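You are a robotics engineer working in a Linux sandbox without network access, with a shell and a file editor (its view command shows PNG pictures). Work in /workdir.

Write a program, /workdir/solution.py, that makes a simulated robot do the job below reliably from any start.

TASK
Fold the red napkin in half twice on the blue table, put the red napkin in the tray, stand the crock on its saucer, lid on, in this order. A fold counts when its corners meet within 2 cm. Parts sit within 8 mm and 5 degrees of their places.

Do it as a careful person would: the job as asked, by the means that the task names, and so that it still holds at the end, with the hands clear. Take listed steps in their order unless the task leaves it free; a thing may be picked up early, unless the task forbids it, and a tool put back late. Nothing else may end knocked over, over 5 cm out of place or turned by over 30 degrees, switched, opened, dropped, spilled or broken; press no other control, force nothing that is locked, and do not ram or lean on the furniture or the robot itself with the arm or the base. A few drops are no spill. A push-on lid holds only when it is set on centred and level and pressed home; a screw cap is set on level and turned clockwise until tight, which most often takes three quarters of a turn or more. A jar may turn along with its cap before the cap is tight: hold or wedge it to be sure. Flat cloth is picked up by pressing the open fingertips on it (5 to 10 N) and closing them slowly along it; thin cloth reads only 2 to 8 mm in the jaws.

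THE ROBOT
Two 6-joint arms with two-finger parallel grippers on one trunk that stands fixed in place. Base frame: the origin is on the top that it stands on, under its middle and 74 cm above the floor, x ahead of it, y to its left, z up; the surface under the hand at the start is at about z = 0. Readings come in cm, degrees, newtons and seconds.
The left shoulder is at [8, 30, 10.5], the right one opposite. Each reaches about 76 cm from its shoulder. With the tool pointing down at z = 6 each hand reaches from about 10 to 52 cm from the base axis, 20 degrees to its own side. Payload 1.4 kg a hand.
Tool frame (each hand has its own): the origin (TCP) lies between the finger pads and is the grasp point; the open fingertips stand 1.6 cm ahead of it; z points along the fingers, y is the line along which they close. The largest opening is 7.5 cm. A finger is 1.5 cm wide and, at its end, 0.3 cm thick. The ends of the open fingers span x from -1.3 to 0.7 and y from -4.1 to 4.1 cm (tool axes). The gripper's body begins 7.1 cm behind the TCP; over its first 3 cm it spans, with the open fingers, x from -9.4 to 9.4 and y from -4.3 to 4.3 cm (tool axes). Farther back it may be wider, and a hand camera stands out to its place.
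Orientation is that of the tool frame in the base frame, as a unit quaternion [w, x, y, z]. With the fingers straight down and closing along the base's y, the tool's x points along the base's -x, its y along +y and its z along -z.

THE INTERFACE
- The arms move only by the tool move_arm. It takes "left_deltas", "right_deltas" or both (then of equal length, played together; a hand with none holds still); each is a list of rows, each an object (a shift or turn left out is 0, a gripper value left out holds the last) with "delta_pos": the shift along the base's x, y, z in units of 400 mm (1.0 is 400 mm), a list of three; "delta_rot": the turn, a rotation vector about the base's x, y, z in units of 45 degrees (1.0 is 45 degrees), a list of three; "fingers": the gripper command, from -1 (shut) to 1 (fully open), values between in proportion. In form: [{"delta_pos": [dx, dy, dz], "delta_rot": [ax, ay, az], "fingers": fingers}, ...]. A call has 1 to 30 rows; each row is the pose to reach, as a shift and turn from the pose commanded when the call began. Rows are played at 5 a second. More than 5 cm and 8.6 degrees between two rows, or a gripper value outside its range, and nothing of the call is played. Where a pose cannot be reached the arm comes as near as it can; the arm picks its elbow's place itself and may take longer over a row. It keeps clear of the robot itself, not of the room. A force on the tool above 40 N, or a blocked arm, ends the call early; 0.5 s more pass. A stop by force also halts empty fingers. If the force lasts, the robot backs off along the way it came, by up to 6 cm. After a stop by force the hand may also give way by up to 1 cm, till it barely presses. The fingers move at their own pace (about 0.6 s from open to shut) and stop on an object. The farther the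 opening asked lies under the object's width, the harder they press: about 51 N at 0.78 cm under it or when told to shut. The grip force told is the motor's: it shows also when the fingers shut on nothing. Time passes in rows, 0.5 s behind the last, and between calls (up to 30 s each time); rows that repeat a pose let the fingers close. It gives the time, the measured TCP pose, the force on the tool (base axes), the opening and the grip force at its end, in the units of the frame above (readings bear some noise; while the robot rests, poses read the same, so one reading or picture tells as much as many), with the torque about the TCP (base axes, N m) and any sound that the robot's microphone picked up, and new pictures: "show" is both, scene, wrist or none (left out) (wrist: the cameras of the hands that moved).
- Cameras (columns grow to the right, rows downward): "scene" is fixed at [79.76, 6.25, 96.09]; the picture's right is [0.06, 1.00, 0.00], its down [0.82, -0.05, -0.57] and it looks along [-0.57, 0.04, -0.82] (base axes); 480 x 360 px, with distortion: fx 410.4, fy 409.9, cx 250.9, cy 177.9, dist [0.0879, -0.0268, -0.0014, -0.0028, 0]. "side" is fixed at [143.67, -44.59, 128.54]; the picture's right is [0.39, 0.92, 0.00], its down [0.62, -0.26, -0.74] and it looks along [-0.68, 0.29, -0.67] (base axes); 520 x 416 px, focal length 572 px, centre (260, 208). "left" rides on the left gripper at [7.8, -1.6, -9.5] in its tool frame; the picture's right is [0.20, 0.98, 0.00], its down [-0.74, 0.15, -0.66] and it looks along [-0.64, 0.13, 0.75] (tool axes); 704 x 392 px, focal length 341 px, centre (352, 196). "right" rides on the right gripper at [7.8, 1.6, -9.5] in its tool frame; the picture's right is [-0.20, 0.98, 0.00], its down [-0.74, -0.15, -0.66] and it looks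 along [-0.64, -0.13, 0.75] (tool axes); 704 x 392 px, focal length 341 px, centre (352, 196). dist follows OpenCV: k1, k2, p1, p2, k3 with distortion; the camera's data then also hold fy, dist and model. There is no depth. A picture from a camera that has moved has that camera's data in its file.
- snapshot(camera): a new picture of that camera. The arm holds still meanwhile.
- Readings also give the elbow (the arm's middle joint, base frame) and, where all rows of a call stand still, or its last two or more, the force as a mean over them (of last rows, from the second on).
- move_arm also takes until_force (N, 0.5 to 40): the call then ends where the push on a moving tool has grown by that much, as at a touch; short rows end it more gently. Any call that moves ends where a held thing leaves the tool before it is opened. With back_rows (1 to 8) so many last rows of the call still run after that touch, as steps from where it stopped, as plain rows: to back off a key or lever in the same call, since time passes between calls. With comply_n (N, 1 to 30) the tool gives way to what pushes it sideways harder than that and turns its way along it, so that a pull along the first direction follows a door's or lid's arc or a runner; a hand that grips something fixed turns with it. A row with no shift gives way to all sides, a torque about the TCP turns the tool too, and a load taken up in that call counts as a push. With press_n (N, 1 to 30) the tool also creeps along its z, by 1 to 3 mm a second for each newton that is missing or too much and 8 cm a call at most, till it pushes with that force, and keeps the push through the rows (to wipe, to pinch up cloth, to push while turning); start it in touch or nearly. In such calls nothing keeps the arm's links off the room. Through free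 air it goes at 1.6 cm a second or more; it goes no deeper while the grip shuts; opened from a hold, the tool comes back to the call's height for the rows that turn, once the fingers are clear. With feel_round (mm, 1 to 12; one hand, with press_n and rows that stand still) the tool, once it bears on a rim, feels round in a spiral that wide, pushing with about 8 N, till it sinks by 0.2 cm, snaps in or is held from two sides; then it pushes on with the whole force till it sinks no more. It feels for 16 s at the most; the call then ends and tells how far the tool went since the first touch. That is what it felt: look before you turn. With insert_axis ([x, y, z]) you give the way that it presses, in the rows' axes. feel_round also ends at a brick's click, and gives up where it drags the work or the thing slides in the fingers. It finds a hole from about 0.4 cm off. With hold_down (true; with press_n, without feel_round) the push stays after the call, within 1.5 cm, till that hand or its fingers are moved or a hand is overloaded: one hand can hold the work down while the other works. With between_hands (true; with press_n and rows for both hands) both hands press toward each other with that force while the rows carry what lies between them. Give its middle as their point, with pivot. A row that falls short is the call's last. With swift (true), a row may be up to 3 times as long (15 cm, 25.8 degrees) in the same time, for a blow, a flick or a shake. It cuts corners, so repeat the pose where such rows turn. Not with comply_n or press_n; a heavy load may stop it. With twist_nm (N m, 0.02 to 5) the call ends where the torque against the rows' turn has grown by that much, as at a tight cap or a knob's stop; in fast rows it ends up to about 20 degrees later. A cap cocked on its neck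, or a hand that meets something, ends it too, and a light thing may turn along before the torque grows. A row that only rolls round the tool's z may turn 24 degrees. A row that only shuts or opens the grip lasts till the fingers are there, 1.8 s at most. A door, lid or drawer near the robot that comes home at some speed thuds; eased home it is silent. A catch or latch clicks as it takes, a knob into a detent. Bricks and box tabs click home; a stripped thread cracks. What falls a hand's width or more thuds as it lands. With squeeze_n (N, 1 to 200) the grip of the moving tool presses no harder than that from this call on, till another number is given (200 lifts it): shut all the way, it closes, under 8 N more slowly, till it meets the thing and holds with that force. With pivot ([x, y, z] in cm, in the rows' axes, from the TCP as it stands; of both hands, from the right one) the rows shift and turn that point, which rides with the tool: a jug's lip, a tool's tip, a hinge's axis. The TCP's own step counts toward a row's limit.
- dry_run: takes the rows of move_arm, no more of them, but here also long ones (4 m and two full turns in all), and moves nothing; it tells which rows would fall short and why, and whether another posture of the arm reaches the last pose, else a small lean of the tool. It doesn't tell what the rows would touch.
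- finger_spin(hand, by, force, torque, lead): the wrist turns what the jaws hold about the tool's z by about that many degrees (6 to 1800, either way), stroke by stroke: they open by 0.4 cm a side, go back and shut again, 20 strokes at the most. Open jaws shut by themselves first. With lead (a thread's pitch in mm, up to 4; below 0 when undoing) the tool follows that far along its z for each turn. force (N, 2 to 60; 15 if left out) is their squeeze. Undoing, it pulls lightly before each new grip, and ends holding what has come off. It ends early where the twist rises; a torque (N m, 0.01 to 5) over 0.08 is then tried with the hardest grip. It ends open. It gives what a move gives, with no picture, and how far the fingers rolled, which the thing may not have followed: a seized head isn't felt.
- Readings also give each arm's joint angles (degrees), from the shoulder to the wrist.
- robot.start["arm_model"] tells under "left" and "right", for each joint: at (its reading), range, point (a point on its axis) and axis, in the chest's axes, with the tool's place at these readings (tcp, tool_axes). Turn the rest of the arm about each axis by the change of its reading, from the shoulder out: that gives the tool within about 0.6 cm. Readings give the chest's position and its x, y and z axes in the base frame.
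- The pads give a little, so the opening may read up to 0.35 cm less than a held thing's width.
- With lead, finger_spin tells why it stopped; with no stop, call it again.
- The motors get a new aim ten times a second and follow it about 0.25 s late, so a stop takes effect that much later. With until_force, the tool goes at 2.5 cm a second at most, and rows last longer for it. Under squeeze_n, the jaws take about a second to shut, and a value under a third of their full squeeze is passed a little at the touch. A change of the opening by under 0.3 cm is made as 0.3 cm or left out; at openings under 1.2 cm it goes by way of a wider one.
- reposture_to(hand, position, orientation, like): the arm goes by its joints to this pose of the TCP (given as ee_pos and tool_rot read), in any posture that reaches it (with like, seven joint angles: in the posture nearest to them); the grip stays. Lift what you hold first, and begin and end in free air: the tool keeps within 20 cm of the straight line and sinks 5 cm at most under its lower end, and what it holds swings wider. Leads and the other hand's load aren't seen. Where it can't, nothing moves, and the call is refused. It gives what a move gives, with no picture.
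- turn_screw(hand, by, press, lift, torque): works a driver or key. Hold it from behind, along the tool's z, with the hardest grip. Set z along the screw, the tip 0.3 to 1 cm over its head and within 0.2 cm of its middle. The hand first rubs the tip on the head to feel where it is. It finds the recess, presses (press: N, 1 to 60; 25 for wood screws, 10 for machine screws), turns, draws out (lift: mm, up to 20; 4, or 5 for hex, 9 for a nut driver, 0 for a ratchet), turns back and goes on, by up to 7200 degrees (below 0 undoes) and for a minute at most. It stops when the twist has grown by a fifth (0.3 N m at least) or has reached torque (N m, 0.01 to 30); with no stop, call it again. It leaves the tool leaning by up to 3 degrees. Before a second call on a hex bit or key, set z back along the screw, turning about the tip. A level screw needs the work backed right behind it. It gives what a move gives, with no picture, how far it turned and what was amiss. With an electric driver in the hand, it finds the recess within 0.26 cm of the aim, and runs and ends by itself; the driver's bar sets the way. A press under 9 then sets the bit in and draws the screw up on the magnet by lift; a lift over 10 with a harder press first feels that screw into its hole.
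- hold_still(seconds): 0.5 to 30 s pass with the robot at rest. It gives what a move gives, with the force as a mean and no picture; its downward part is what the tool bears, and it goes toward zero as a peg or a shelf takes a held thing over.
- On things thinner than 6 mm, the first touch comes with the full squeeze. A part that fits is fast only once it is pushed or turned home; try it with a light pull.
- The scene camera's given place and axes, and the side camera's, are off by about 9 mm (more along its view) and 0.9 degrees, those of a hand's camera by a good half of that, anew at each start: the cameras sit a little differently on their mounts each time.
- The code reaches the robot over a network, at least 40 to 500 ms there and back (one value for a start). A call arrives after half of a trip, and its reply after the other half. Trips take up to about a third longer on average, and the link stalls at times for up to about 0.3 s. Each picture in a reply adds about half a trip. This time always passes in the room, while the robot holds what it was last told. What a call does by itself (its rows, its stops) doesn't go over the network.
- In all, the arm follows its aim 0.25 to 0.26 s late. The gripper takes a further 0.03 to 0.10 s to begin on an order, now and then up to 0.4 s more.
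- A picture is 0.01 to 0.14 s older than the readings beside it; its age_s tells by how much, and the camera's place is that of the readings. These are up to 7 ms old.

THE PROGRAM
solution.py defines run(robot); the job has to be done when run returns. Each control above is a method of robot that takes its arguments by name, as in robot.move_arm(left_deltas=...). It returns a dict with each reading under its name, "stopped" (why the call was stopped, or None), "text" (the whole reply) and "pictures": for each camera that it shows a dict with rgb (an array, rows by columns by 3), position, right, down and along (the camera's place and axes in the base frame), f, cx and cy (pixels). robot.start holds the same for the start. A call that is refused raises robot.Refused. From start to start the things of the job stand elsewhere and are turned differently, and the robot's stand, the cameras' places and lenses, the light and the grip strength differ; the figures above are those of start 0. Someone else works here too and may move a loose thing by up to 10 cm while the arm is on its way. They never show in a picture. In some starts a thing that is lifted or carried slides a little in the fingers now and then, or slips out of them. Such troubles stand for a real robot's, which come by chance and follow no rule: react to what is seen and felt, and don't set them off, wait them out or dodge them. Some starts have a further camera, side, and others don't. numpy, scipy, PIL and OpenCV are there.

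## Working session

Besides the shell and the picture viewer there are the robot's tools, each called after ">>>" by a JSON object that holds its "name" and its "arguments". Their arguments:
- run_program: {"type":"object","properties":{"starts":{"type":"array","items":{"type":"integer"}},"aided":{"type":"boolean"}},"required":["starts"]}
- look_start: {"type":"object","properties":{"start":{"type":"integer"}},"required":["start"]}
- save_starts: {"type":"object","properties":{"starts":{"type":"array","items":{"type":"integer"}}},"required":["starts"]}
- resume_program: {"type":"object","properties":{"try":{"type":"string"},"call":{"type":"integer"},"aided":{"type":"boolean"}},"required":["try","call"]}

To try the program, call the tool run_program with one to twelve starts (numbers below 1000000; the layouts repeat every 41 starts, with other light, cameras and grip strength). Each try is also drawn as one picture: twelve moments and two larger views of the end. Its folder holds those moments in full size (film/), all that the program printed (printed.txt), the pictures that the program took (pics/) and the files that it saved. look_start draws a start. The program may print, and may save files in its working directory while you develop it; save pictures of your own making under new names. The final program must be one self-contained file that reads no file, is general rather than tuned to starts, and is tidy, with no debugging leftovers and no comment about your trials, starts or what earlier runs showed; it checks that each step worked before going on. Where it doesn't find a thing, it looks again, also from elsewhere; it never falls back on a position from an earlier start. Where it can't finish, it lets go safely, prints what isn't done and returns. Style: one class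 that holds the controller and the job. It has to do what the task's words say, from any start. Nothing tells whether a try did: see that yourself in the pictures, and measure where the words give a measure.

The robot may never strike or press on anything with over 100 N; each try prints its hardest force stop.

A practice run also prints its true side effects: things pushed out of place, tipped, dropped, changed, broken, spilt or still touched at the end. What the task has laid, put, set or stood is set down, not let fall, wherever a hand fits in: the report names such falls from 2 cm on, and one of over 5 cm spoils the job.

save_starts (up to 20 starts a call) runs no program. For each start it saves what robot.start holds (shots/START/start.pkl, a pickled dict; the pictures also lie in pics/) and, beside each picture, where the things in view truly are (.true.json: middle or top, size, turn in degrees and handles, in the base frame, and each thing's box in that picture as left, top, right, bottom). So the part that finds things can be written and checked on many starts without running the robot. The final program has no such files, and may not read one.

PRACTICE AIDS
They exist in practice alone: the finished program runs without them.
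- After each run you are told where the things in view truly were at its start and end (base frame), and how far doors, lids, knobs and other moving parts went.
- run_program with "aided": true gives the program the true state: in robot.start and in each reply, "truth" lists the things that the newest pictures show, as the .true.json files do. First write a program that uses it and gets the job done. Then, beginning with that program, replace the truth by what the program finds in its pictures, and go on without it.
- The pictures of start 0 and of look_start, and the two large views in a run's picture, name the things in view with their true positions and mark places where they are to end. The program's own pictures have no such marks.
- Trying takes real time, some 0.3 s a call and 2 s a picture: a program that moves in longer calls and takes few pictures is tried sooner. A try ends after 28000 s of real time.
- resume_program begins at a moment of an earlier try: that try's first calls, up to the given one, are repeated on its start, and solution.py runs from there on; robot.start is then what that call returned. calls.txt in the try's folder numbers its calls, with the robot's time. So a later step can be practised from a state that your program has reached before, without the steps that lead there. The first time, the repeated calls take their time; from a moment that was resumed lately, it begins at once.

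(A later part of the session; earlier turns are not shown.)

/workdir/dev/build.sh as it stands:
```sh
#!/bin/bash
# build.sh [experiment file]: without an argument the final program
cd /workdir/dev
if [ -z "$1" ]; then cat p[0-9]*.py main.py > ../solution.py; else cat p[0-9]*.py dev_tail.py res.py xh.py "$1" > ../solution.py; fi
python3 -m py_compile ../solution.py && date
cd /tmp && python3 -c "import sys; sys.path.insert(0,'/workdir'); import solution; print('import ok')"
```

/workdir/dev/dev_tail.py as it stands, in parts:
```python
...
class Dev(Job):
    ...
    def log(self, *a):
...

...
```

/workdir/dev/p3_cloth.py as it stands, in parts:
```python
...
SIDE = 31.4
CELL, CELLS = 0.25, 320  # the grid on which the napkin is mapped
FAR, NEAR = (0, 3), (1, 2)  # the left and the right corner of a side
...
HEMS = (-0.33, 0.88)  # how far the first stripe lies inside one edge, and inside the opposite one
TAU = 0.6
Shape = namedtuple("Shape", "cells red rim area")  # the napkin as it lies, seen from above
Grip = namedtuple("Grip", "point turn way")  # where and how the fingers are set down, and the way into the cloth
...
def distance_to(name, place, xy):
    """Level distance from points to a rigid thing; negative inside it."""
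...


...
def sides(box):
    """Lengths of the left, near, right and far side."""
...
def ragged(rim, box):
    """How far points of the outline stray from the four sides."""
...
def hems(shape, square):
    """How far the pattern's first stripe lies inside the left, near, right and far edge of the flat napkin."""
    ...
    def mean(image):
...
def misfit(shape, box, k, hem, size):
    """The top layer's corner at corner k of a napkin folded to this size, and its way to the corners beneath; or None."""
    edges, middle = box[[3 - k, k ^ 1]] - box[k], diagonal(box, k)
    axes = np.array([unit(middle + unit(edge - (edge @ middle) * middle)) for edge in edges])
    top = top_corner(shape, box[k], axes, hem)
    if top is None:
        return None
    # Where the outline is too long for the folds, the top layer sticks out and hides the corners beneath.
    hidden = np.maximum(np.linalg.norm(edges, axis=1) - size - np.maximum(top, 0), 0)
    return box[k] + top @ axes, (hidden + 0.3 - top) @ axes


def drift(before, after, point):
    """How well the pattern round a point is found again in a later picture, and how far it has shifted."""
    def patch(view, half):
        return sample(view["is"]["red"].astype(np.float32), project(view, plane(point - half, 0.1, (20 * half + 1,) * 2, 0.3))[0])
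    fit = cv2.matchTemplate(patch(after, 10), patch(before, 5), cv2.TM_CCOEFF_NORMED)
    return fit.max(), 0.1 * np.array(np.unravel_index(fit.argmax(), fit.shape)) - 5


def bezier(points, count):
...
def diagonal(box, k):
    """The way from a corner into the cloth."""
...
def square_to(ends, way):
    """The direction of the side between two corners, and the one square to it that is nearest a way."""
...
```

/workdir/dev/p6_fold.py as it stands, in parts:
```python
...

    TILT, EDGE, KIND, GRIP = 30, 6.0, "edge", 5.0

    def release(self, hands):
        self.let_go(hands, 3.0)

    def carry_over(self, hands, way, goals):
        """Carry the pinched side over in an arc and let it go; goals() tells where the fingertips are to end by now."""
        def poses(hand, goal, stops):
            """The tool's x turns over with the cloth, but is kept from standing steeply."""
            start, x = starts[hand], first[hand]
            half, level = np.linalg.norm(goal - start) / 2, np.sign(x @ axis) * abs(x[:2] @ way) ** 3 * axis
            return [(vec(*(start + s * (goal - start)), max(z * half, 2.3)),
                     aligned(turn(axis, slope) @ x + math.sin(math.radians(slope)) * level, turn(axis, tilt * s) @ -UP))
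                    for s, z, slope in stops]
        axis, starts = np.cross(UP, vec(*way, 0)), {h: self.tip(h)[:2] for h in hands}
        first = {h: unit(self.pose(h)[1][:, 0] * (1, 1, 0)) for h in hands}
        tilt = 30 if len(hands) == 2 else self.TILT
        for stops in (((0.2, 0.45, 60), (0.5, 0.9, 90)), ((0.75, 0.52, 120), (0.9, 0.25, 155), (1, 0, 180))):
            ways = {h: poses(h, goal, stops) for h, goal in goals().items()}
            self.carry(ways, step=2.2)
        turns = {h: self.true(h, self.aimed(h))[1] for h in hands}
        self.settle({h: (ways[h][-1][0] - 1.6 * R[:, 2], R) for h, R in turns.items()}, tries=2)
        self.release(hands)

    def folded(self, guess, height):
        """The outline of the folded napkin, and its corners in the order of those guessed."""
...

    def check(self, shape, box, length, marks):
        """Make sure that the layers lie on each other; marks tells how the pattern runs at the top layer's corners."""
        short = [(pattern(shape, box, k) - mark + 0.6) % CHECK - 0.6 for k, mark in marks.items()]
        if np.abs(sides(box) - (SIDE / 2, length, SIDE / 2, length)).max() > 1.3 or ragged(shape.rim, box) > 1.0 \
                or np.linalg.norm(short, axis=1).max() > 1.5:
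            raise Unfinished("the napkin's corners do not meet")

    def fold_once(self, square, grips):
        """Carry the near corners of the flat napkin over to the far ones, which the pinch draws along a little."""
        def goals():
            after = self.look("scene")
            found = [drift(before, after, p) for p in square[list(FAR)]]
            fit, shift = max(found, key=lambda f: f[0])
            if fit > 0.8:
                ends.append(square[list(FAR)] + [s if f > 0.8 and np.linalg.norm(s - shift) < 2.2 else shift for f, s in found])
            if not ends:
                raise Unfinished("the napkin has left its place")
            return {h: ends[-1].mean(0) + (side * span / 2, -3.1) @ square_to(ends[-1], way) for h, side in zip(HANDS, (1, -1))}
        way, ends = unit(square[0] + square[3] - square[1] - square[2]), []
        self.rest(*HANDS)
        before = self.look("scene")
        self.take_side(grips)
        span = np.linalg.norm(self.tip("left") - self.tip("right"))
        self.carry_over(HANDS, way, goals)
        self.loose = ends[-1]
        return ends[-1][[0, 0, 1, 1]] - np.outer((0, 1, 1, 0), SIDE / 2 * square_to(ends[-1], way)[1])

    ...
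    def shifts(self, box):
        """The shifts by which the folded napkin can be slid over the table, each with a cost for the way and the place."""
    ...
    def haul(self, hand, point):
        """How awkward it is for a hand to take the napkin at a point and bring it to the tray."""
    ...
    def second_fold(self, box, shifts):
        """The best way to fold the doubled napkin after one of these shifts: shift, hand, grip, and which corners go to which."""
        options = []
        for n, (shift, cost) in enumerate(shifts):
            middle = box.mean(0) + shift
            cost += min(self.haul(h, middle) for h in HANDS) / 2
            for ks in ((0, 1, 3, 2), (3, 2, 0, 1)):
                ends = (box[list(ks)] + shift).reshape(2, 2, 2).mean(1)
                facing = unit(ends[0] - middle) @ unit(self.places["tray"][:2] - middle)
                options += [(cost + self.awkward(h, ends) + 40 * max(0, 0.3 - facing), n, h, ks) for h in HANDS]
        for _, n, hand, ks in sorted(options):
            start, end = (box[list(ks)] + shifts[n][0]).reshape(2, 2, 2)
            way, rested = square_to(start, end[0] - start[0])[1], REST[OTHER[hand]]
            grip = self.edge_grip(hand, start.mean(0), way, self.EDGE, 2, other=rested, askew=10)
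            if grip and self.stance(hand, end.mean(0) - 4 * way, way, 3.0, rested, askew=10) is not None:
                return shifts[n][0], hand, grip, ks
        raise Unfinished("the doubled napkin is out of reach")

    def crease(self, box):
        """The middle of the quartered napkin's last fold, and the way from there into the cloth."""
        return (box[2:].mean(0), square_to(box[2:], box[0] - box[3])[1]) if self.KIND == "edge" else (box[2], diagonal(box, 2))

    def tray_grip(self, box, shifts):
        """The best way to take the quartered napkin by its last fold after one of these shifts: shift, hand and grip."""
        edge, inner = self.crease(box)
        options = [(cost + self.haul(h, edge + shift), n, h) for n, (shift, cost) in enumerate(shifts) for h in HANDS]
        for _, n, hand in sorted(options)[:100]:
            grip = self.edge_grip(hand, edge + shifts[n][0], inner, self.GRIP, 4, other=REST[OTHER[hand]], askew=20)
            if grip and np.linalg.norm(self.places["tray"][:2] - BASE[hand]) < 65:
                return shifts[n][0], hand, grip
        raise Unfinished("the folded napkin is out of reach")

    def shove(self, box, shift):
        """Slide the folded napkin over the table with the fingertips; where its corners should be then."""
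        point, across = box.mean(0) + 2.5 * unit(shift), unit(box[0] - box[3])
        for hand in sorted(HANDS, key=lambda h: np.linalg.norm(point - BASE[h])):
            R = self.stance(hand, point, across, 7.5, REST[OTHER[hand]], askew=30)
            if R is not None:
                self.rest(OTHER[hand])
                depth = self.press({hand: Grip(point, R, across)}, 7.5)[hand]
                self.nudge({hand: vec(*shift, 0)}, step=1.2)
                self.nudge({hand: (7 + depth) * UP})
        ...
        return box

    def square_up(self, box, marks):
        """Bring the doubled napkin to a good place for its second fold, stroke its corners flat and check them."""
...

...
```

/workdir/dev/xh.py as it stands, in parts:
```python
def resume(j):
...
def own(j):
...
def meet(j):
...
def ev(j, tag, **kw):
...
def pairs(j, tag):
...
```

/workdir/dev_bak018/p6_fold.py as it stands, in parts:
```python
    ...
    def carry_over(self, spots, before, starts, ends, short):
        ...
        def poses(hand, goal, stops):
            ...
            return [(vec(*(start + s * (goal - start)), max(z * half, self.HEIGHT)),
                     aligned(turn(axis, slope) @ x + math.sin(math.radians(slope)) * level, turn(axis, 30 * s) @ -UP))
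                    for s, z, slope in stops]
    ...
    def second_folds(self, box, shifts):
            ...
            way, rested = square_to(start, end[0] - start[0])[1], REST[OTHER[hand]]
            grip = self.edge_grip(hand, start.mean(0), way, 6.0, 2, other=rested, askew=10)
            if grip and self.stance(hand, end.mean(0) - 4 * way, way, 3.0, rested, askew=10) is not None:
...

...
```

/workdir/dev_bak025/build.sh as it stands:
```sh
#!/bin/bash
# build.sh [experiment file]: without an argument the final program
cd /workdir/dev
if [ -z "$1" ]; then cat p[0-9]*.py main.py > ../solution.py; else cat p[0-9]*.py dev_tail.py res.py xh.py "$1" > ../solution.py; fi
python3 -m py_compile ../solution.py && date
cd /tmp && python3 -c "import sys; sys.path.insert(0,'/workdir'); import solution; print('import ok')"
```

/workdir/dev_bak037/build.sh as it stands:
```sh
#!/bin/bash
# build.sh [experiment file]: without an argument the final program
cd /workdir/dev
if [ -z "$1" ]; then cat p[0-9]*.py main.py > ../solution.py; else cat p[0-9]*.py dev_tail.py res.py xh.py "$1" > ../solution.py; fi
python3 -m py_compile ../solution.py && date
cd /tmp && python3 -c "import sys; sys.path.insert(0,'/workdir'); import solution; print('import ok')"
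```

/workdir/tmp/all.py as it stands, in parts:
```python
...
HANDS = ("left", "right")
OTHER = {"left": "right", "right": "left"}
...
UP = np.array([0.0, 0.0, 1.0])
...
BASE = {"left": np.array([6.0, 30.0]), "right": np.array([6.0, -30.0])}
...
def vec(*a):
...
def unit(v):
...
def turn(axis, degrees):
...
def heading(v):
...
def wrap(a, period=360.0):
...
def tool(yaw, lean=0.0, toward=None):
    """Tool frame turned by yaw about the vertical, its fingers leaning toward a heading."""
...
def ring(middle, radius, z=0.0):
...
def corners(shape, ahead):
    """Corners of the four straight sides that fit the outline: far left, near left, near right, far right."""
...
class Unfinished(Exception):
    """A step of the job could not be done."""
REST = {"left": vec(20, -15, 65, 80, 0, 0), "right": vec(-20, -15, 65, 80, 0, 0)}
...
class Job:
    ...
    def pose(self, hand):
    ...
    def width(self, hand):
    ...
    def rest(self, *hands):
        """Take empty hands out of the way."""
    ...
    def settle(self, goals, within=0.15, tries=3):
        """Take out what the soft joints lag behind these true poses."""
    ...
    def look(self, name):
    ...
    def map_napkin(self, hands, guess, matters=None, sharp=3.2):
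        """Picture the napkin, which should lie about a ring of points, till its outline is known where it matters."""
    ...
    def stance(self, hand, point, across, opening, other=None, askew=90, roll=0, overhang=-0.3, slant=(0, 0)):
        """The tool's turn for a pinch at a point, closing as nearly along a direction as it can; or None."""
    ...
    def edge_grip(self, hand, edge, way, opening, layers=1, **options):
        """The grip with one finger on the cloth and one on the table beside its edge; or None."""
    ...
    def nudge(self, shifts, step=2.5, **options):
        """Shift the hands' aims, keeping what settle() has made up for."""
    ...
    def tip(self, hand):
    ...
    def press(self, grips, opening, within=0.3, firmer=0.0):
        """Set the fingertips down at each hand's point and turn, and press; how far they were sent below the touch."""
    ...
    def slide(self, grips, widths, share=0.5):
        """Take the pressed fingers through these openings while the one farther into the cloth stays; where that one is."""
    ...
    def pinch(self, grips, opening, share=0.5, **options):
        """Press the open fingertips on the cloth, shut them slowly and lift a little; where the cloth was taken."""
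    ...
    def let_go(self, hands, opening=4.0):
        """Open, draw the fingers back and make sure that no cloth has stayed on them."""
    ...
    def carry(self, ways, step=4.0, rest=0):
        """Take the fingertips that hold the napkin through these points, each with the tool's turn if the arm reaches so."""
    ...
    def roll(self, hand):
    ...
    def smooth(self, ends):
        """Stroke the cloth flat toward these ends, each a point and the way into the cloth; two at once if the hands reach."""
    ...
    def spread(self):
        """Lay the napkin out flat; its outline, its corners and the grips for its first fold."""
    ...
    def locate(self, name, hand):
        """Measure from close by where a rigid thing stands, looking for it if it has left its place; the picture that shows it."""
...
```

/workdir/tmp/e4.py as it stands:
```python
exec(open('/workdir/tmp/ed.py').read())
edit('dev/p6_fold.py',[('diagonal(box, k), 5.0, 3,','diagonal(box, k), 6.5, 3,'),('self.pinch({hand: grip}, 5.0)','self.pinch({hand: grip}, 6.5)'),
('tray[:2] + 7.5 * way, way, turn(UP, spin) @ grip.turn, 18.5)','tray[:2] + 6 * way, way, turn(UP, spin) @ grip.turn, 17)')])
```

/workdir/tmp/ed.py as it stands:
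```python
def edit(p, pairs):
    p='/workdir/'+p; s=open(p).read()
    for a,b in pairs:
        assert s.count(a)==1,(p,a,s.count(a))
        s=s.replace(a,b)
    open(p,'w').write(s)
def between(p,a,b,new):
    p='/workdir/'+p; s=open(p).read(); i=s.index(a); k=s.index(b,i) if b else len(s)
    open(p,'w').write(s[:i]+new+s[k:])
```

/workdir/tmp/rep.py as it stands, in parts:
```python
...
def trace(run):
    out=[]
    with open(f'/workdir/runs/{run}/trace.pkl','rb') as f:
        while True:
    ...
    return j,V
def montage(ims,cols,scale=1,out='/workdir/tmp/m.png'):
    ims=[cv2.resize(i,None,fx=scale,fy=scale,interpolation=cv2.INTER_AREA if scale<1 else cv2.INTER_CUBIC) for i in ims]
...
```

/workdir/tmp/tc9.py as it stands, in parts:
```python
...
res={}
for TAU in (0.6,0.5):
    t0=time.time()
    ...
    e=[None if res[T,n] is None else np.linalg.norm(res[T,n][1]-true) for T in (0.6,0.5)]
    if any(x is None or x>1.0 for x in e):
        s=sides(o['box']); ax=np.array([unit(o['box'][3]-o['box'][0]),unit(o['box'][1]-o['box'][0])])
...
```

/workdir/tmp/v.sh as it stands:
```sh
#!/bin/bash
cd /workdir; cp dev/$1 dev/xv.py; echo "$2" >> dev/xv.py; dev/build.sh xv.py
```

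```bash
cd /workdir; python3 - <<'EOF'
exec(open('tmp/ed.py').read())
between('dev/p3_cloth.py','    peaks = total.max(0) ==','def misfit(','''    fit = np.min(bands, axis=0)
    peaks = (total.max(0) == ndimage.maximum_filter(total.max(0), 5)) & (fit > 0.45) & (bare < 0.5)
    found = (origin + CELL * np.argwhere(peaks) - corner) @ axes.T
    merit = np.where((np.abs(found - 2) < 5).all(1), np.minimum(fit[peaks], TAU) - 0.055 * found.sum(1), 0)
    return found[merit.argmax()] if merit.max(initial=0) > 0.25 else None


''')
EOF
sed -i 's/(0.6,0.5)/(0.7,0.64)/g; s/(.6,.5)/(.7,.64)/g' tmp/tc9.py; sed -i 's/if any(x is None or x>1.0 for x in e):/if any(x is None or x>1.3 for x in e):/' tmp/tc9.py; timeout 500 python3 tmp/tc9.py
```

```text
0.7 0.10225999468848819
0.64 0.11494281405494326
26_1804:150  1   true [-0.8 -2.0] [ 0.4 -1.4] [ 0.4 -1.4] z1.3 L 31.1 31.7 W 16.2 15.7 rag 0.4
26_1804:150  1   true [-1.3 -1.2] [-0.6 -0.1] [-0.6 -0.1] z1.0 L 31.1 31.7 W 15.7 16.2 rag 0.4
26_1804:258  2 T true [-2.8  1.0] [-5.1  1.0] [-5.1  1.0] z0.1 L 17.2 16.3 W 13.5 16.5 rag 1.3
26_1806:175  1   true [-1.7 -0.8] [ 0.2  0.2] [ 0.2  0.2] z1.6 L 30.9 32.2 W 16.1 15.8 rag 0.7
26_1806:175  1   true [-0.7 -2.1] [ 0.2 -0.3] [ 0.2 -0.3] z1.5 L 30.9 32.2 W 15.8 16.1 rag 0.7
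26_1807:150  1   true [-0.6 -0.4] [ 0.6  0.1] [ 0.6  0.1] z0.2 L 30.5 32.3 W 15.6 16.4 rag 0.9
26_1807:207  2   true [ 0.8 -0.2] [-0.5 -0.0] [-0.5 -0.0] z1.0 L 16.4 16.3 W 16.6 16.0 rag 1.0
26_1809:239  1   true [-0.7 -1.5] [ 0.5 -0.3] [ 0.5 -0.3] z1.2 L 30.4 32.3 W 15.6 15.8 rag 0.4
26_1809:322  2 T true [-0.6  2.5] [-5.4  2.5] [-1.5 -2.1] z0.6 L 12.4 14.4 W 18.1 14.3 rag 0.9
26_1813:144  1   true [-0.9 -0.3] [-0.1  0.7] [-0.1  0.7] z0.2 L 30.3 31.7 W 16.3 15.5 rag 0.8
26_1813:171  1   true [-0.9 -0.4] [-0.1  0.6] [-0.1  0.6] z0.2 L 30.8 31.7 W 16.0 15.6 rag 0.6
26_1813:221  2   true [ 0.2 -0.1] [-1.2  0.8] [-1.2  0.8] z0.4 L 17.1 17.1 W 16.4 16.3 rag 1.5
26_1813:262  2 T true [-1.4  1.1] [-1.3 -1.3] [-1.3 -1.3] z0.3 L 15.6 16.4 W 16.4 15.9 rag 1.2
26_1817:164  1   true [-1.0 -2.1] [ 0.0 -1.2] [ 0.0 -1.2] z1.0 L 30.9 32.0 W 16.4 15.8 rag 0.4
26_1817:180  1   true [-1.1 -2.2] [-0.1 -1.2] [-0.1 -1.2] z1.0 L 31.0 32.1 W 16.2 16.3 rag 0.5
26_1819:153  1   true [-1.8 -2.3] [-0.3 -0.9] [-0.3 -0.9] z1.0 L 30.5 31.8 W 16.0 15.7 rag 0.4
26_1819:205  2   true [-7.1 -3.9] [-2.2 -3.8] [-2.2 -3.8] z0.7 L 15.7 15.5 W 16.7 16.3 rag 1.0
26_1819:214  2   true [-7.1 -3.7] [ 0.1 -5.7] [ 0.1 -5.7] z0.7 L 15.7 15.4 W 16.4 16.7 rag 1.0
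26_1819:227  2   true [-6.9 -3.6] None None z0.9 L 15.3 15.8 W 13.6 13.5 rag 4.8
26_1826:231  2   true [-0.1  0.9] [-2.4  0.2] [-2.4  0.2] z0.9 L 16.6 15.2 W 16.3 16.3 rag 0.4
26_1826:282  2 T true [-6.9  2.4] None None z0.1 L 19.6 12.5 W 15.5 19.0 rag 3.2
26_1834:281  2 T true [-3.1  0.6] [ 1.1 -3.6] [ 1.1 -3.6] z0.4 L 17.8 15.0 W 16.1 14.8 rag 0.5
33_1804:25   2 T true [-7.1  3.2] [ 2.9 -0.8] [ 2.9 -0.8] z0.1 L 20.2 14.1 W 15.0 20.2 rag 3.7
34_1804:31   2 T true [-3.1  3.5] [-2.0 -0.6] [-2.0 -0.6] z0.1 L 16.3 14.2 W 20.2 15.5 rag 2.6
1 0.7 50 50 median [ 0.2  0.5] pct [ 0.6  1.1  1.4]
1 0.64 50 50 median [ 0.2  0.5] pct [ 0.6  1.1  1.4]
2 0.7 53 55 median [-0.1 -0.1] pct [ 0.9  1.3  3.9]
2 0.64 53 55 median [-0.1 -0.1] pct [ 0.9  1.3  3.9]
```

```bash
cd /workdir; python3 - <<'EOF'
exec(open('tmp/ed.py').read())
edit('dev/p3_cloth.py',[('TAU = 0.6\n',''),('np.minimum(fit[peaks], TAU)','np.minimum(fit[peaks], 0.68)'),
 ('''    fit = cv2.matchTemplate(patch(after, 10), patch(before, 5), cv2.TM_CCOEFF_NORMED)
    return fit.max(), 0.1 * np.array(np.unravel_index(fit.argmax(), fit.shape)) - 5
''','''    fit = cv2.matchTemplate(patch(after, 10), patch(before, 5), cv2.TM_CCOEFF_NORMED)
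    shift = 0.1 * np.array(np.unravel_index(fit.argmax(), fit.shape)) - 5
    return fit.max() * (np.linalg.norm(shift) < 4.5), shift
'''),
 ('np.linalg.norm(edges, axis=1) - size - np.maximum(top, 0), 0)','np.linalg.norm(edges, axis=1) - size - 0.3 - np.maximum(top, 0), 0)'),
 ('(hidden + 0.3 - top) @ axes','(hidden + 0.2 - top) @ axes')])
edit('dev/p6_fold.py',[('''    TILT, EDGE, KIND, GRIP = 30, 6.0, "edge", 5.0

    def release(self, hands):
        self.let_go(hands, 3.0)

''','''    INSET, WIDE, SHARE, FIRM, LIFT = 5.0, 4.5, 0.5, -0.3, 1.0

'''),
('turn(axis, tilt * s)','turn(axis, 30 * s)'),
('        tilt = 30 if len(hands) == 2 else self.TILT\n',''),
('        self.release(hands)\n','        self.let_go(hands, 3.0)\n'),
('''        self.carry_over(HANDS, way, goals)
''','''        if span < SIDE - 4.5:
            raise Unfinished("the napkin was not taken by its corners")
        self.carry_over(HANDS, way, goals)
'''),
('start.mean(0), way, self.EDGE, 2,','start.mean(0), way, 6.0, 2,'),
])
between('dev/p6_fold.py','    def check(self','    def fold_once(','''    def tug(self, corner, shift, inner):
        """Pinch the top layer a little way inside its corner, shift it and spread it out again."""
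        point = corner + self.INSET * inner
        for hand in sorted(HANDS, key=lambda h: abs(np.linalg.norm(point - BASE[h]) - 34)):
            R = self.stance(hand, point, inner, self.WIDE, REST[OTHER[hand]], askew=30)
            if R is not None:
                break
        else:
            return
        grips = {hand: Grip(point, R, inner)}
        self.rest(OTHER[hand])
        depth = self.press(grips, self.WIDE, within=0.2, firmer=self.FIRM)[hand]
        self.holding.add(hand)
        self.slide(grips, np.r_[np.linspace(self.WIDE, 1.3, 4)[1:], 0, 0], self.SHARE)
        p, R = self.pose(hand)
        self.nudge({hand: (depth + self.LIFT) * UP})
        self.nudge({hand: vec(*shift, 0)}, step=1.0)
        self.settle({hand: (vec(*(p[:2] + shift), self.pose(hand)[0][2]), R)}, 0.2, tries=1)
        self.nudge({hand: -(depth / 2 + self.LIFT) * UP}, step=1.0)
        self.slide(grips, np.linspace(1.3, self.WIDE + 0.5, 4), self.SHARE)
        self.holding.remove(hand)
        self.nudge({hand: 7 * UP})

    def align(self, box, hems, height):
        """Tug the top layer till its corners, whose hems are given, lie on those beneath; the outline's corners then."""
        size = vec(len(hems), 1) * SIDE / 2
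        for left in reversed(range(6)):
            shape, box = self.folded(box, height)
            misshapen = max(np.abs(sides(box) - size[[1, 0, 1, 0]]).max() - 0.3, ragged(shape.rim, box))
            found = {k: misfit(shape, box, k, hem, size) for k, hem in hems.items()}
            apart, k = max((9 if f is None else np.linalg.norm(f[1]), k) for k, f in found.items())
            if apart < (0.9 if left > 2 else 1.3) and misshapen < 1.5:
                return box
            if misshapen > 5 or not left:
                raise Unfinished("the napkin's corners do not meet")
            if 0.6 < apart < 9:
                self.tug(*found[k], diagonal(box, k))
            else:
                self.smooth([(box[k], diagonal(box, k))])

''')
between('dev/p6_fold.py','    def crease(self','    def shove(','''    def tray_grip(self, box, shifts):
        """The best way to take the quartered napkin by its last fold after one of these shifts: shift, hand and grip."""
        edge, inner = box[2:].mean(0), square_to(box[2:], box[0] - box[3])[1]
        options = [(cost + self.haul(h, edge + shift), n, h) for n, (shift, cost) in enumerate(shifts) for h in HANDS]
        for _, n, hand in sorted(options)[:100]:
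            grip = self.edge_grip(hand, edge + shifts[n][0], inner, 5.0, 4, other=REST[OTHER[hand]], askew=20)
            if grip and np.linalg.norm(self.places["tray"][:2] - BASE[hand]) < 65:
                return shifts[n][0], hand, grip
        raise Unfinished("the folded napkin is out of reach")

''')
between('dev/p6_fold.py','    def square_up(',None,'''    def square_up(self, box, hems):
        """Bring the doubled napkin to a good place for its second fold, stroke its corners flat and make them meet."""
        for k in range(3):
            shift = self.second_fold(box, self.shifts(box))[0]
            if k and not shift.any():
                break
            box = self.folded(self.shove(box, shift) if shift.any() else box, 0.6)[1]
        self.smooth([(box[k], diagonal(box, k)) for k in FAR])
        return self.align(box, {0: hems[[0, 1]], 3: hems[[2, 1]]}, 0.6)

    def fold_again(self, box, hems):
        """Carry one end of the doubled napkin over to the other.

        Gives its corners then, from the open one along that end, and the hems of the corner that lies on top.
        """
        _, hand, grip, ks = self.second_fold(box, [(np.zeros(2), 0)])
        start, end = box[list(ks)].reshape(2, 2, 2)
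        self.rest(OTHER[hand])
        spot = self.pinch({hand: grip}, 6.0, within=0.15)[hand][:2]
        if self.width(hand) <= 0.11:
            raise Unfinished("the doubled napkin could not be pinched")
        way = square_to(start + end, grip.way)[1]
        goal = end[0] + (square_to(start, way) @ (spot - start[0]) * (1, -1) + (0.5, 0.1)) @ square_to(end, way)
        self.carry_over([hand], way, lambda: {hand: goal})
        box, hem = np.vstack([end, end[::-1] - SIDE / 2 * way]), hems[[min(ks[0], 2), 3]]
        self.smooth([(end.mean(0) - 0.8 * way, -way)])
        self.smooth([(box[0], diagonal(box, 0))])
        return self.align(box, {0: hem}, 1.0), hem

    def to_tray(self, box, hem):
        """Take the quartered napkin by its last fold and draw it over the rim into the middle of the tray."""
        shift, hand, grip = self.tray_grip(box, self.shifts(box))
        if shift.any():
            box = self.folded(self.shove(box, shift), 1.0)[1]
            _, hand, grip = self.tray_grip(box, [(np.zeros(2), 0)])
        self.rest(OTHER[hand])
        self.locate("tray", hand)
        self.pinch({hand: grip}, 5.0, within=0.2)
        if self.width(hand) <= 0.11:
            raise Unfinished("the folded napkin could not be pinched")
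        tray, spot, inner = self.places["tray"], self.tip(hand)[:2], grip.way
        way = max((turn(UP, tray[2] + 90 * k)[:2, 0] for k in range(4)), key=lambda w: w @ (unit(tray[:2] - spot) - 0.5 * inner))
        end, yaw, spin = tray[:2] + 9 * way, heading(self.pose(hand)[1][:, 1]) - 90, wrap(heading(way) - heading(-inner))
        far = np.linalg.norm(end - spot)
        curve = bezier([spot, spot - far / 4 * inner, end - far / 2.5 * way, end], 9)[1:]
        heights = np.minimum(5.0, 2.6 + np.linalg.norm(curve - end, axis=1) / 3)
        self.carry({hand: [(vec(*curve[k], heights[k]), tool(yaw + spin * min(1, (k + 1) / 6))) for k in range(8)]}, step=2.0)
        self.let_go([hand], 3.0)
        box = self.align(tray[:2] + (box - box.mean(0)) @ turn(UP, -spin)[:2, :2], {0: hem}, 1.6)
        if distance_to("tray", self.places["tray"], box).max() > -0.6:
            raise Unfinished("the napkin did not get into the tray")
        return box

    def fold_and_store(self):
        shape, square, grips = self.spread()
        pattern = hems(shape, square)
        box = self.square_up(self.fold_once(square, grips), pattern)
        return self.to_tray(*self.fold_again(box, pattern))
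''')
EOF
cat > tmp/h1.py <<'EOF'
exec(open('/workdir/tmp/rep.py').read())
mark=lambda a,b:-.33 if {a,b} in ({0,1},{0,3}) else .88
for run in sorted(os.listdir('/workdir/runs')):
    if run[:3] not in ('026','025','024'): continue
    tr=trace(run); last=None
    for t in tr:
        if t[0]=='shape': last=t
        if t[0]=='ev' and t[2]=='flat':
            sh=Shape(*last[2]); box=t[3]['box']; C=t[3]['C']; ids=[np.linalg.norm(C[:,:2]-b,axis=1).argmin() for b in box]
            tru=[mark(ids[k],ids[(k+1)%4]) for k in range(4)]
            print(run,hems(sh,box),'ok' if np.allclose(tru,hems(sh,box)) else 'WRONG')
EOF
timeout 300 python3 tmp/h1.py | awk '{print $NF}' | sort | uniq -c; python3 tmp/undef.py
```

```text
attrs set()
unused ['__getattr__']Traceback (most recent call last):
  File "/workdir/tmp/h1.py", line 9, in <module>
    sh=Shape(*last[2]); box=t[3]['box']; C=t[3]['C']; ids=[np.linalg.norm(C[:,:2]-b,axis=1).argmin() for b in box]
                            ~~~~^^^^^^^
KeyError: 'box'
```

```bash
cd /workdir; sed -i "s/box=t\[3\]\['box'\]/box=corners(sh,vec(1,0,0))/" tmp/h1.py; timeout 300 python3 tmp/h1.py | awk '{print $NF}' | sort | uniq -c
cat > dev/x22.py <<'EOF'


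def spy(j):
    """Logs the truth round tugs and measurements."""
    tug, slide, nudge = j.tug, j.slide, j.nudge
    j.tugs = 0

    def spy_tug(corner, shift, inner):
        C0 = own(j)
        j.INSET, j.WIDE, j.SHARE, j.FIRM, j.LIFT = variant = VARIANTS[j.tugs % len(VARIANTS)]
        j.tugs += 1
        steps, widths, forces = [], [], []

        def spy_slide(grips, *a):
            (h,) = grips
            if not steps:
                forces.append(j.state[h + "_force"][2])
            else:
                j.look(h)
                widths.append(j.width(h))
            steps.append((j.tip(h), own(j)))
            r = slide(grips, *a)
            j.look("scene")
            steps.append((j.tip(h), own(j)))
            return r
        j.slide = spy_slide
        try:
            tug(corner, shift, inner)
        finally:
            j.slide = slide
        j.look("scene")
        C1 = own(j)
        ev(j, "tug", C0=C0, corner=corner, shift=shift, inner=inner, variant=variant, steps=steps, widths=widths, forces=forces, stage=j.stage)
        j.log("TUG", j.stage, variant, "asked", shift, "w", widths, "F", forces, "moved", *[np.round(d, 1) for d in C1 - C0], "->", meet(j))

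    def spy_misfit(shape, box, k, hem, size):
        r = plain(shape, box, k, hem, size)
        ev(j, "misfit", box=box, k=k, hem=hem, size=size, found=r, stage=j.stage)
        j.log("MISFIT", j.stage, k, None if r is None else r[1], meet(j))
        return r
    plain = misfit
    globals()["misfit"], j.tug = spy_misfit, spy_tug


def experiment(j):
    try:
        trial(j)
    finally:
        print("".join(l[:210].rstrip() + "\n" for l in open("log.txt") if " P " in l or "TUG" in l or "MISFIT" in l or "!" in l and "joint 6" not in l or " X " in l))


def trial(j):
    resume(j)
    spy(j)
    j.look("scene")
    C = own(j)
    shape = j.map_napkin(HANDS, ring(j.places["napkin"], 10, 1.0), sharp=4.0)
    box = corners(shape, j.axes[:, 0])
    box = np.roll(box, -np.linalg.norm(box - C[:, :2].mean(0), axis=1).argmin(), 0)
    if (box[3] - box[0])[1] < (box[1] - box[0])[1]:
        box = box[[0, 3, 2, 1]]
    pairs(j, "before")
    j.stage = "table"
    box = j.align(box, {0: vec(.88, .88)}, 1.0)
    pairs(j, "table")
    j.stage = "tray"
    j.to_tray(box, vec(.88, .88))
    pairs(j, "tray")


EOF
tmp/v.sh x22.py 'VARIANTS = [(5.0, 4.5, 0.5, -0.3, 1.0)]'
```

```text
     21 ok
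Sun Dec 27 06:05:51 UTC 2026
import ok
```

>>> {"name": "resume_program", "arguments": {"try": "026_start1804", "call": 206, "aided": true}}

```text
start 1804: the program ran to its end; ended at 412 s after 116 calls; force stops 0; side effects: none; picture: runs/038_start1804/film.png
truly, at the start (base frame, cm): red napkin middle [37.9, 9.1, 2.0], its own corners [[44.2, 6.7, 0.1], [40.2, 15.4, 0.1], [29.0, 13.9, 0.2], [40.5, 4.3, 2.8]], 18% lying open; blue table top [19.5, 10.0, 0.0], turned 90.0 degrees; tray tray top [38.0, 45.0, 0.6], turned 90.0 degrees; saucer middle [38.6, -16.1, 0.8], turned 8.0 degrees; soup crock middle [27.6, -35.5, 3.3], turned 54.0 degrees; crock lid middle [14.9, -9.9, 2.0], turned -35.0 degrees; tray middle [38.0, 45.0, 1.1], turned 90.0 degrees
truly, at the end (base frame, cm): red napkin middle [36.3, 43.1, 1.1], its own corners [[38.8, 34.2, 1.1], [40.5, 33.9, 0.7], [46.6, 36.0, 0.7], [40.8, 34.8, 0.7]], 29% lying open; blue table top [19.5, 10.0, 0.0], turned 90.0 degrees; tray tray top [38.0, 45.0, 0.6], turned 90.0 degrees; saucer middle [38.6, -16.1, 0.8], turned 8.0 degrees; soup crock middle [27.6, -35.5, 3.3], turned 54.0 degrees; crock lid middle [14.9, -9.9, 2.0], turned -35.0 degrees; tray middle [38.0, 45.0, 1.1], turned 90.0 degrees
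[8 287s] P before (2.0, 2.5) [0.  0.  0.8] [1.6 1.  0.1] [1.8 1.6 0.2] [1.5 1.1 0.2] top 2.2
[13 290s] MISFIT table 0 [-0.66 -1.29] (2.0, 2.5)
[31 311s] TUG table (5.0, 4.5, 0.5, -0.3, 1.0) asked [-0.66 -1.29] w [0.13] F [11.0] moved [-0.7 -0.5 -0.3] [-0.9 -0.4  0. ] [-1.2 -1.2  0.6] [-0.6 -0.3 -0.1] -> (1.8, 2.1)
[36 315s] MISFIT table 0 [-0.32 -0.37] (1.8, 2.1)
[36 315s] P table (1.8, 2.1) [0.  0.  0.5] [1.4 1.1 0.1] [1.3 0.9 0.8] [1.6 1.3 0.1] top 2.1
[54 345s]  MISFIT tray 0 [-1.82 -3.01] (2.6, 4.3)
[69 360s]  TUG tray (5.0, 4.5, 0.5, -0.3, 1.0) asked [-1.82 -3.01] w [0.21] F [8.1] moved [-2.2 -2.5 -0.2] [-2.3 -2.7  0. ] [-1.9 -3.1  0. ] [-1.7 -2.7  0. ] -> (2.1, 4.1)
[76 368s]  MISFIT tray 0 [ 1.08 -2.75] (2.1, 4.1)
[93 386s]  TUG tray (5.0, 4.5, 0.5, -0.3, 1.0) asked [ 1.08 -2.75] w [0.18] F [11.5] moved [-0.3 -1.2 -0.1] [-0.4 -1.2  0. ] [ 0.8 -1.5  0. ] [-0.3 -1.3  0. ] -> (3.0, 5.0)
[96 388s]  MISFIT tray 0 [ 3.3  -1.76] (3.0, 5.0)
[111 404s]  TUG tray (5.0, 4.5, 0.5, -0.3, 1.0) asked [ 3.3  -1.76] w [0.18] F [7.8] moved [ 0.3 -0.8 -0.2] [ 0.4 -0.8  0. ] [ 3.5 -0.8  0. ] [ 0.5 -0.9 -0.1] -> (5.9, 8.0)
[116 412s]  MISFIT tray 0 [-5.96 -1.15] (5.9, 8.0)
[116 412s]  X to_tray the napkin's corners do not meet

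EXC
```

```bash
cd /workdir; cat > tmp/sv.py <<'EOF'
# sv.py RUNGLOB COLS PX [stage] : maps at each misfit with box, estimate and truth
exec(open('/workdir/tmp/rep.py').read())
ims=[]; px=int(sys.argv[3])
for run in sorted(glob.glob('/workdir/runs/'+sys.argv[1])):
    run=run.split('/')[-1]; last=None
    for t in trace(run):
        if t[0]=='shape': last=Shape(*t[2])
        if t[0]=='ev' and t[2]=='misfit' and (len(sys.argv)<5 or t[3]['stage'] in sys.argv[4].split(',')):
            d=t[3]; box=d['box']; k=d['k']; span=24 if d['size'][0]<20 else 14; c=box.mean(0) if span==24 else box[k]+4*diagonal(box,k)
            if len(sys.argv)>5 and not (int(sys.argv[5])<=t[1]<=int(sys.argv[6])): continue
            n=int(span/CELL); im=np.full((n,n,3),(120,70,40),np.uint8); o=last.cells[0]+np.round((c-span/2-last.cells[0])/CELL)*CELL
            ij=np.round((last.cells-o)/CELL).astype(int); ok=((ij>=0)&(ij<n)).all(1); r=last.red[ok]; lo,hi=np.percentile(last.red,[3,97]); g=np.clip((hi-r)/(hi-lo),0,1)*220+20
            im[tuple(ij[ok].T)]=np.c_[g,g,np.full(len(g),240)]
            im=cv2.resize(im,(px,px),interpolation=cv2.INTER_LINEAR); P=lambda p:tuple(int(x) for x in (((p[:2]-o)/CELL+.5)*px/n)[::-1])
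            cv2.polylines(im,[np.array([P(b) for b in box])],True,(0,255,255),1)
            for i,cc in enumerate(d['C']): cv2.circle(im,P(cc),3,(0,200,0),-1); cv2.putText(im,str(i),P(cc),0,.45,(0,0,0),1)
            if d['found'] is not None: cv2.arrowedLine(im,P(d['found'][0]),P(d['found'][0]+d['found'][1]),(255,0,0),2)
            cv2.putText(im,f"{run[1:3]}_{run[9:]}:{t[1]}",(2,12),0,.45,(255,255,255),1); ims.append(im)
cols=int(sys.argv[2]); ims+=[np.zeros_like(ims[0])]*(-len(ims)%cols)
cv2.imwrite('/workdir/tmp/m.png',np.vstack([np.hstack(ims[i:i+cols]) for i in range(0,len(ims),cols)]))
EOF
rm -f tmp/m.png; timeout 200 python3 tmp/sv.py '038*' 3 400; grep -n "nap\|map area" runs/038_start1804/log.txt | cut -c1-200 | tail -14
```

```text
10:[36 315s] map area 247 box [[41.1, 10.9], [25.3, 8.5], [27.8, -7.8], [43.1, -3.7]] sides [15.99 16.45 15.79 14.78] blunt [0.13 0.56 0.66 0.67] ragged 0.44
11:[36 315s]    nap  [[41.7, -4.3, 0.5], [43.1, -3.2, 0.1], [43.0, -3.4, 0.8], [43.3, -3.0, 0.1]] 0.26 2.1 sides 1.8 0.9 | 0.7 2.1 diag 1.6 0.3
18:[46 335s]     nap held [[41.0, 38.7, 1.6], [42.8, 38.6, 0.7], [44.2, 41.5, 0.7], [42.3, 39.7, 0.8]] 0.26 5.8 sides 2.0 2.6 | 3.2 1.8 diag 4.3 1.2
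19:[54 345s]  map area 252 box [[45.8, 55.2], [30.8, 55.9], [26.9, 41.1], [43.4, 38.3]] sides [15.06 15.35 16.74 17.  ] blunt [0.54 0.06 0.45 1.37] ragged 1.05
20:[54 345s]     nap  [[41.0, 38.7, 1.6], [42.8, 38.6, 0.7], [44.2, 41.4, 0.7], [42.3, 39.7, 0.8]] 0.28 3.1 sides 2.0 2.6 | 3.1 1.8 diag 4.3 1.2
23:[76 368s]  map area 249 box [[44.3, 51.4], [29.1, 54.3], [25.4, 39.3], [41.7, 35.6]] sides [15.41 15.45 16.73 15.98] blunt [0.06 0.16 0.6  1.4 ] ragged 1.00
24:[76 368s]     nap  [[38.8, 36.2, 1.4], [40.5, 35.9, 0.7], [42.3, 38.3, 0.7], [40.6, 37.0, 0.8]] 0.27 2.8 sides 1.9 2.1 | 3.0 2.1 diag 4.1 1.1
27:[96 388s]  map area 243 box [[45.2, 49.5], [30.3, 53.8], [25.3, 38.8], [41.8, 34.9]] sides [15.54 15.74 16.98 14.99] blunt [0.37 0.71 0.57 1.97] ragged 1.27
28:[96 388s]     nap  [[38.5, 35.0, 1.3], [40.1, 34.7, 0.7], [43.1, 36.8, 0.7], [40.3, 35.7, 0.8]] 0.27 3.5 sides 1.7 3.0 | 3.7 2.0 diag 5.0 1.0
31:[116 412s]  map area 267 box [[46.3, 49.5], [30.1, 51.1], [25.2, 37.8], [46.3, 33.9]] sides [16.24 14.12 21.43 15.61] blunt [0.45 1.11 1.15 2.12] ragged 1.36
32:[116 412s]     nap  [[38.8, 34.2, 1.1], [40.5, 33.9, 0.7], [46.6, 36.0, 0.7], [40.8, 34.8, 0.7]] 0.29 5.3 sides 1.8 5.9 | 6.5 2.1 diag 8.0 0.9
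34:[116 412s]  X to_tray the napkin's corners do not meet
50:    raise Unfinished("the napkin's corners do not meet")
51:<run_path>.Unfinished: the napkin's corners do not meet
```

View /workdir/tmp/m.png

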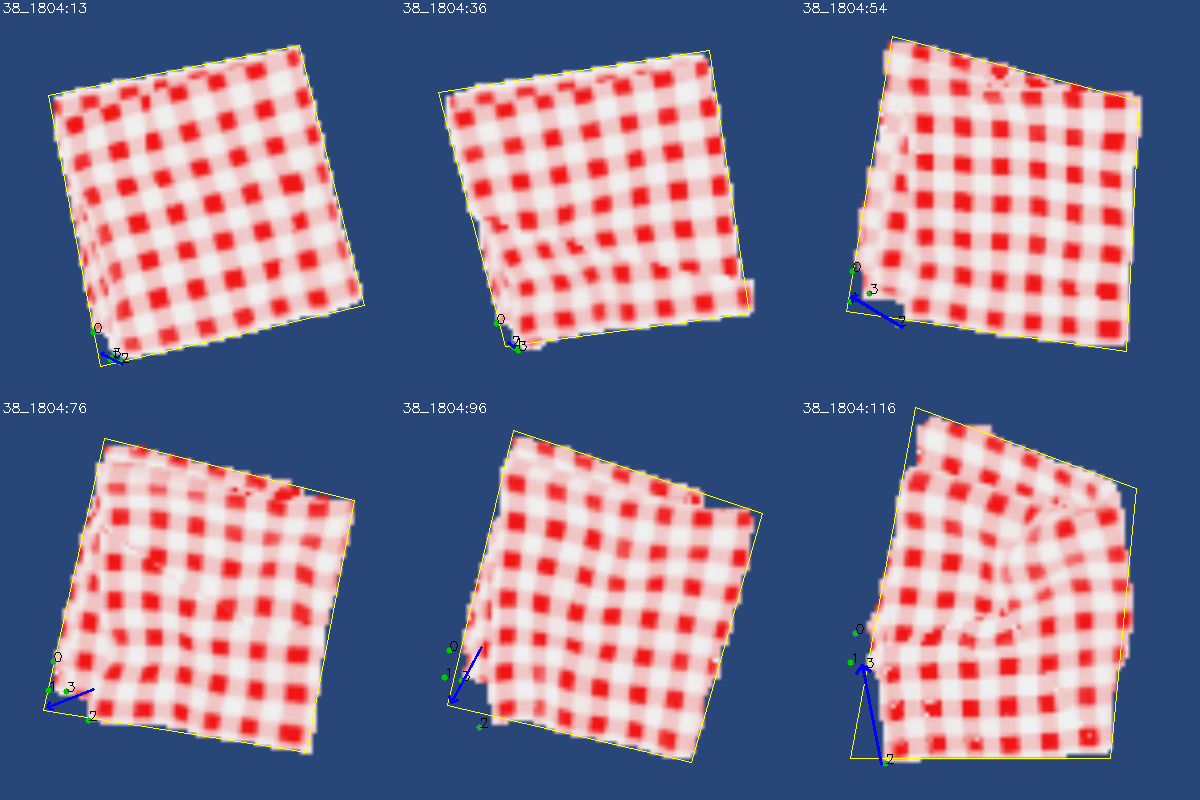

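```bash
cd /workdir; grep -n "KIND\|variant" dev/x1[0-9].py dev/x20.py | cut -c1-220 | head -40; ls runs | sed 's/_start.*//' | uniq -c | tr '\n' ' '; sed -n 1,60p dev/x18.py | cut -c1-200
```

```text
dev/x10.py:57:            j.log("variant", j.DIP, j.SLANT, j.ROUTE)
dev/x11.py:65:            j.log("variant", j.PATH, j.HEIGHT, j.WIPE, j.ROUTE)
dev/x12.py:45:        ev("over", spots=spots, starts=starts, ends=ends, short=short, w={h: j.width(h) for h in spots}, variant=(j.OPENING, j.HEIGHT), before=before["call"])
dev/x12.py:67:            j.log("variant", j.OPENING, j.HEIGHT, j.ROUTE)
dev/x14.py:47:            j.log("variant", j.WIDE, j.EDGE)
dev/x14.py:49:            ev(j, "flat", variant=(j.WIDE, j.EDGE))
dev/x17.py:53:            j.KIND, j.GRIP = (("edge", 5.0), ("corner", 4.5), ("edge", 6.5))[k % 3]
dev/x17.py:55:            j.log("variant", j.KIND, j.GRIP, j.TILT)
dev/x17.py:57:            ev(j, "flat", box=square, marks=marks, variant=(j.KIND, j.GRIP, j.TILT))
dev/x18.py:39:    inner = square_to(box[2:], box[0] - box[3])[1] if KIND == "edge" else diagonal(box, 2)
dev/x18.py:40:    edge = box[2] + ALONG * unit(box[3] - box[2]) if KIND == "edge" else nearest(shape.rim, box[2])
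dev/x18.py:72:    way = max((turn(UP, tray[2] + 90 * k + 45 * (KIND != "edge"))[:2, 0] for k in range(4)), key=lambda w: w @ (unit(tray[:2] - spot) - 0.5 * inner))
dev/x18.py:92:KIND, ALONG, LEAN, OPEN, HOVER, PUSH, HOLD, STAY, HIGH = "edge", 7.5, 50, 3.6, 0.25, 3.0, 10.5, 0.25, 5.0
dev/x19.py:7:        print("".join(l[:150].rstrip() + "\n" for l in open("log.txt") if " P " in l or "] shut" in l or "!" in l and "joint 6" not in l or "variant" in l))
dev/x19.py:33:    j.log("variant", KIND, ALONG, OPEN, INSIDE, THICK, LEAST, SHARE, HIGH, LEAN)
dev/x19.py:49:    inner = square_to(box[2:], box[0] - box[3])[1] if KIND == "edge" else diagonal(box, 2)
dev/x19.py:50:    edge = box[2] + ALONG * unit(box[3] - box[2]) if KIND == "edge" else nearest(shape.rim, box[2])
dev/x19.py:56:    way = max((turn(UP, tray[2] + 90 * k + 45 * (KIND != "edge"))[:2, 0] for k in range(4)), key=lambda w: w @ (unit(tray[:2] - spot) - 0.5 * inner))
dev/x20.py:7:        print("".join(l[:150].rstrip() + "\n" for l in open("log.txt") if " P " in l or "] shut" in l or "!" in l and "joint 6" not in l or "variant" in l))
dev/x20.py:12:    j.log("variant", KIND, ALONG, OPEN, INSIDE, HIGH, LEAN)
dev/x20.py:28:    inner = square_to(box[2:], box[0] - box[3])[1] if KIND == "edge" else diagonal(box, 2)
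dev/x20.py:29:    edge = box[2] + ALONG * unit(box[3] - box[2]) if KIND == "edge" else nearest(shape.rim, box[2])
dev/x20.py:39:    way = max((turn(UP, tray[2] + 90 * k + 45 * (KIND != "edge"))[:2, 0] for k in range(4)), key=lambda w: w @ (unit(tray[:2] - spot) - 0.5 * inner))
      1 003       1 004       1 005       4 006       4 007      12 009      12 010      12 011       1 012       1 013      12 014      12 015      12 016      12 017      12 018       1 019       1 020       1 021       1 022      12 023       1 024      12 025      12 026       1 027       1 028       1 029       1 030       1 031       1 032       1 033       1 034       1 035       1 036       1 037       1 038 

def scooping(j, hand, way, lean, points):
    z = math.sin(math.radians(lean)) * vec(*way, 0) - math.cos(math.radians(lean)) * UP
    best = None
    for side in (1, -1):
        R = aligned(side * np.cross(UP, vec(*way, 0)), z)
        m = min(slack(joints(hand, p - 1.6 * z, R)) for p in points)
        if best is None or m > best[0]:
            best = m, R
    return best


def experiment(j):
    try:
        trial(j)
    finally:
        print("".join(l[:150].rstrip() + "\n" for l in open("log.txt") if " P " in l or "] shut" in l or "lower" in l or "slack" in l or "!" in l))


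def trial(j):
    resume(j)
    C = own(j) if j.truth.get("red napkin") else None
    j.look("scene")
    C = own(j)
    shape = j.map_napkin(HANDS, ring(j.places["napkin"], 10, 1.0), sharp=4.0)
    box = corners(shape, j.axes[:, 0])
    box = np.roll(box, -np.linalg.norm(box - C[:, :2].mean(0), axis=1).argmin(), 0)
    if (box[3] - box[0])[1] < (box[1] - box[0])[1]:
        box = box[[0, 3, 2, 1]]
    j.log("box", brief(box))

    def note(tag, *cams):
        for c in cams or ("scene",):
            j.look(c)
        pairs(j, tag)
    note("before")
    hand = "left"
    inner = square_to(box[2:], box[0] - box[3])[1] if KIND == "edge" else diagonal(box, 2)
    edge = box[2] + ALONG * unit(box[3] - box[2]) if KIND == "edge" else nearest(shape.rim, box[2])
    m, R = scooping(j, hand, inner, LEAN, [vec(*edge, 1)])
    j.log("slack", m, "edge", edge, "inner", inner)
    up = R[:, 1] * np.sign(R[2, 1])
    at = lambda s, z: (vec(*(edge + s * inner), z) + (OPEN / 2 + 0.3) * up - 1.6 * R[:, 2], R)
    j.rest(*HANDS)
    if HOLD:
        point = edge + HOLD * inner
        S = j.stance("right", point, np.cross(UP, vec(*inner, 0))[:2], 3.0, j.command(hand, *at(PUSH, 0)), slant=-30 * inner)
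        j.log("hold", S)
        held = j.press({"right": Grip(point, S, inner)}, 3.0)["right"]
    low = lambda: j.tip(hand) - (OPEN / 2 + 0.3) * j.pose(hand)[1][:, 1] * np.sign(R[2, 1])
    j.swing({hand: j.command(hand, *at(-4.5, 8))}, {hand: OPEN})
    j.glide({hand: [at(-4.5, 1.5)]}, step=3.0)
    j.settle({hand: at(-4.5, 1.5)}, 0.2, tries=2)
    for s, z in ((-3, 0.7), (-1.7, HOVER), (-0.5, HOVER), (PUSH / 2, HOVER), (PUSH, HOVER)):
        j.nudge({hand: vec(*(edge + s * inner), z) - low()}, step=0.8, until_force=15)
        j.log("lower tip", s, round((low()[:2] - edge) @ inner, 2), low(), j.state[hand + "_force"])
    note("pushed", hand)
    j.holding.add(hand)
    p, Q = j.true(hand, j.aimed(hand))
```

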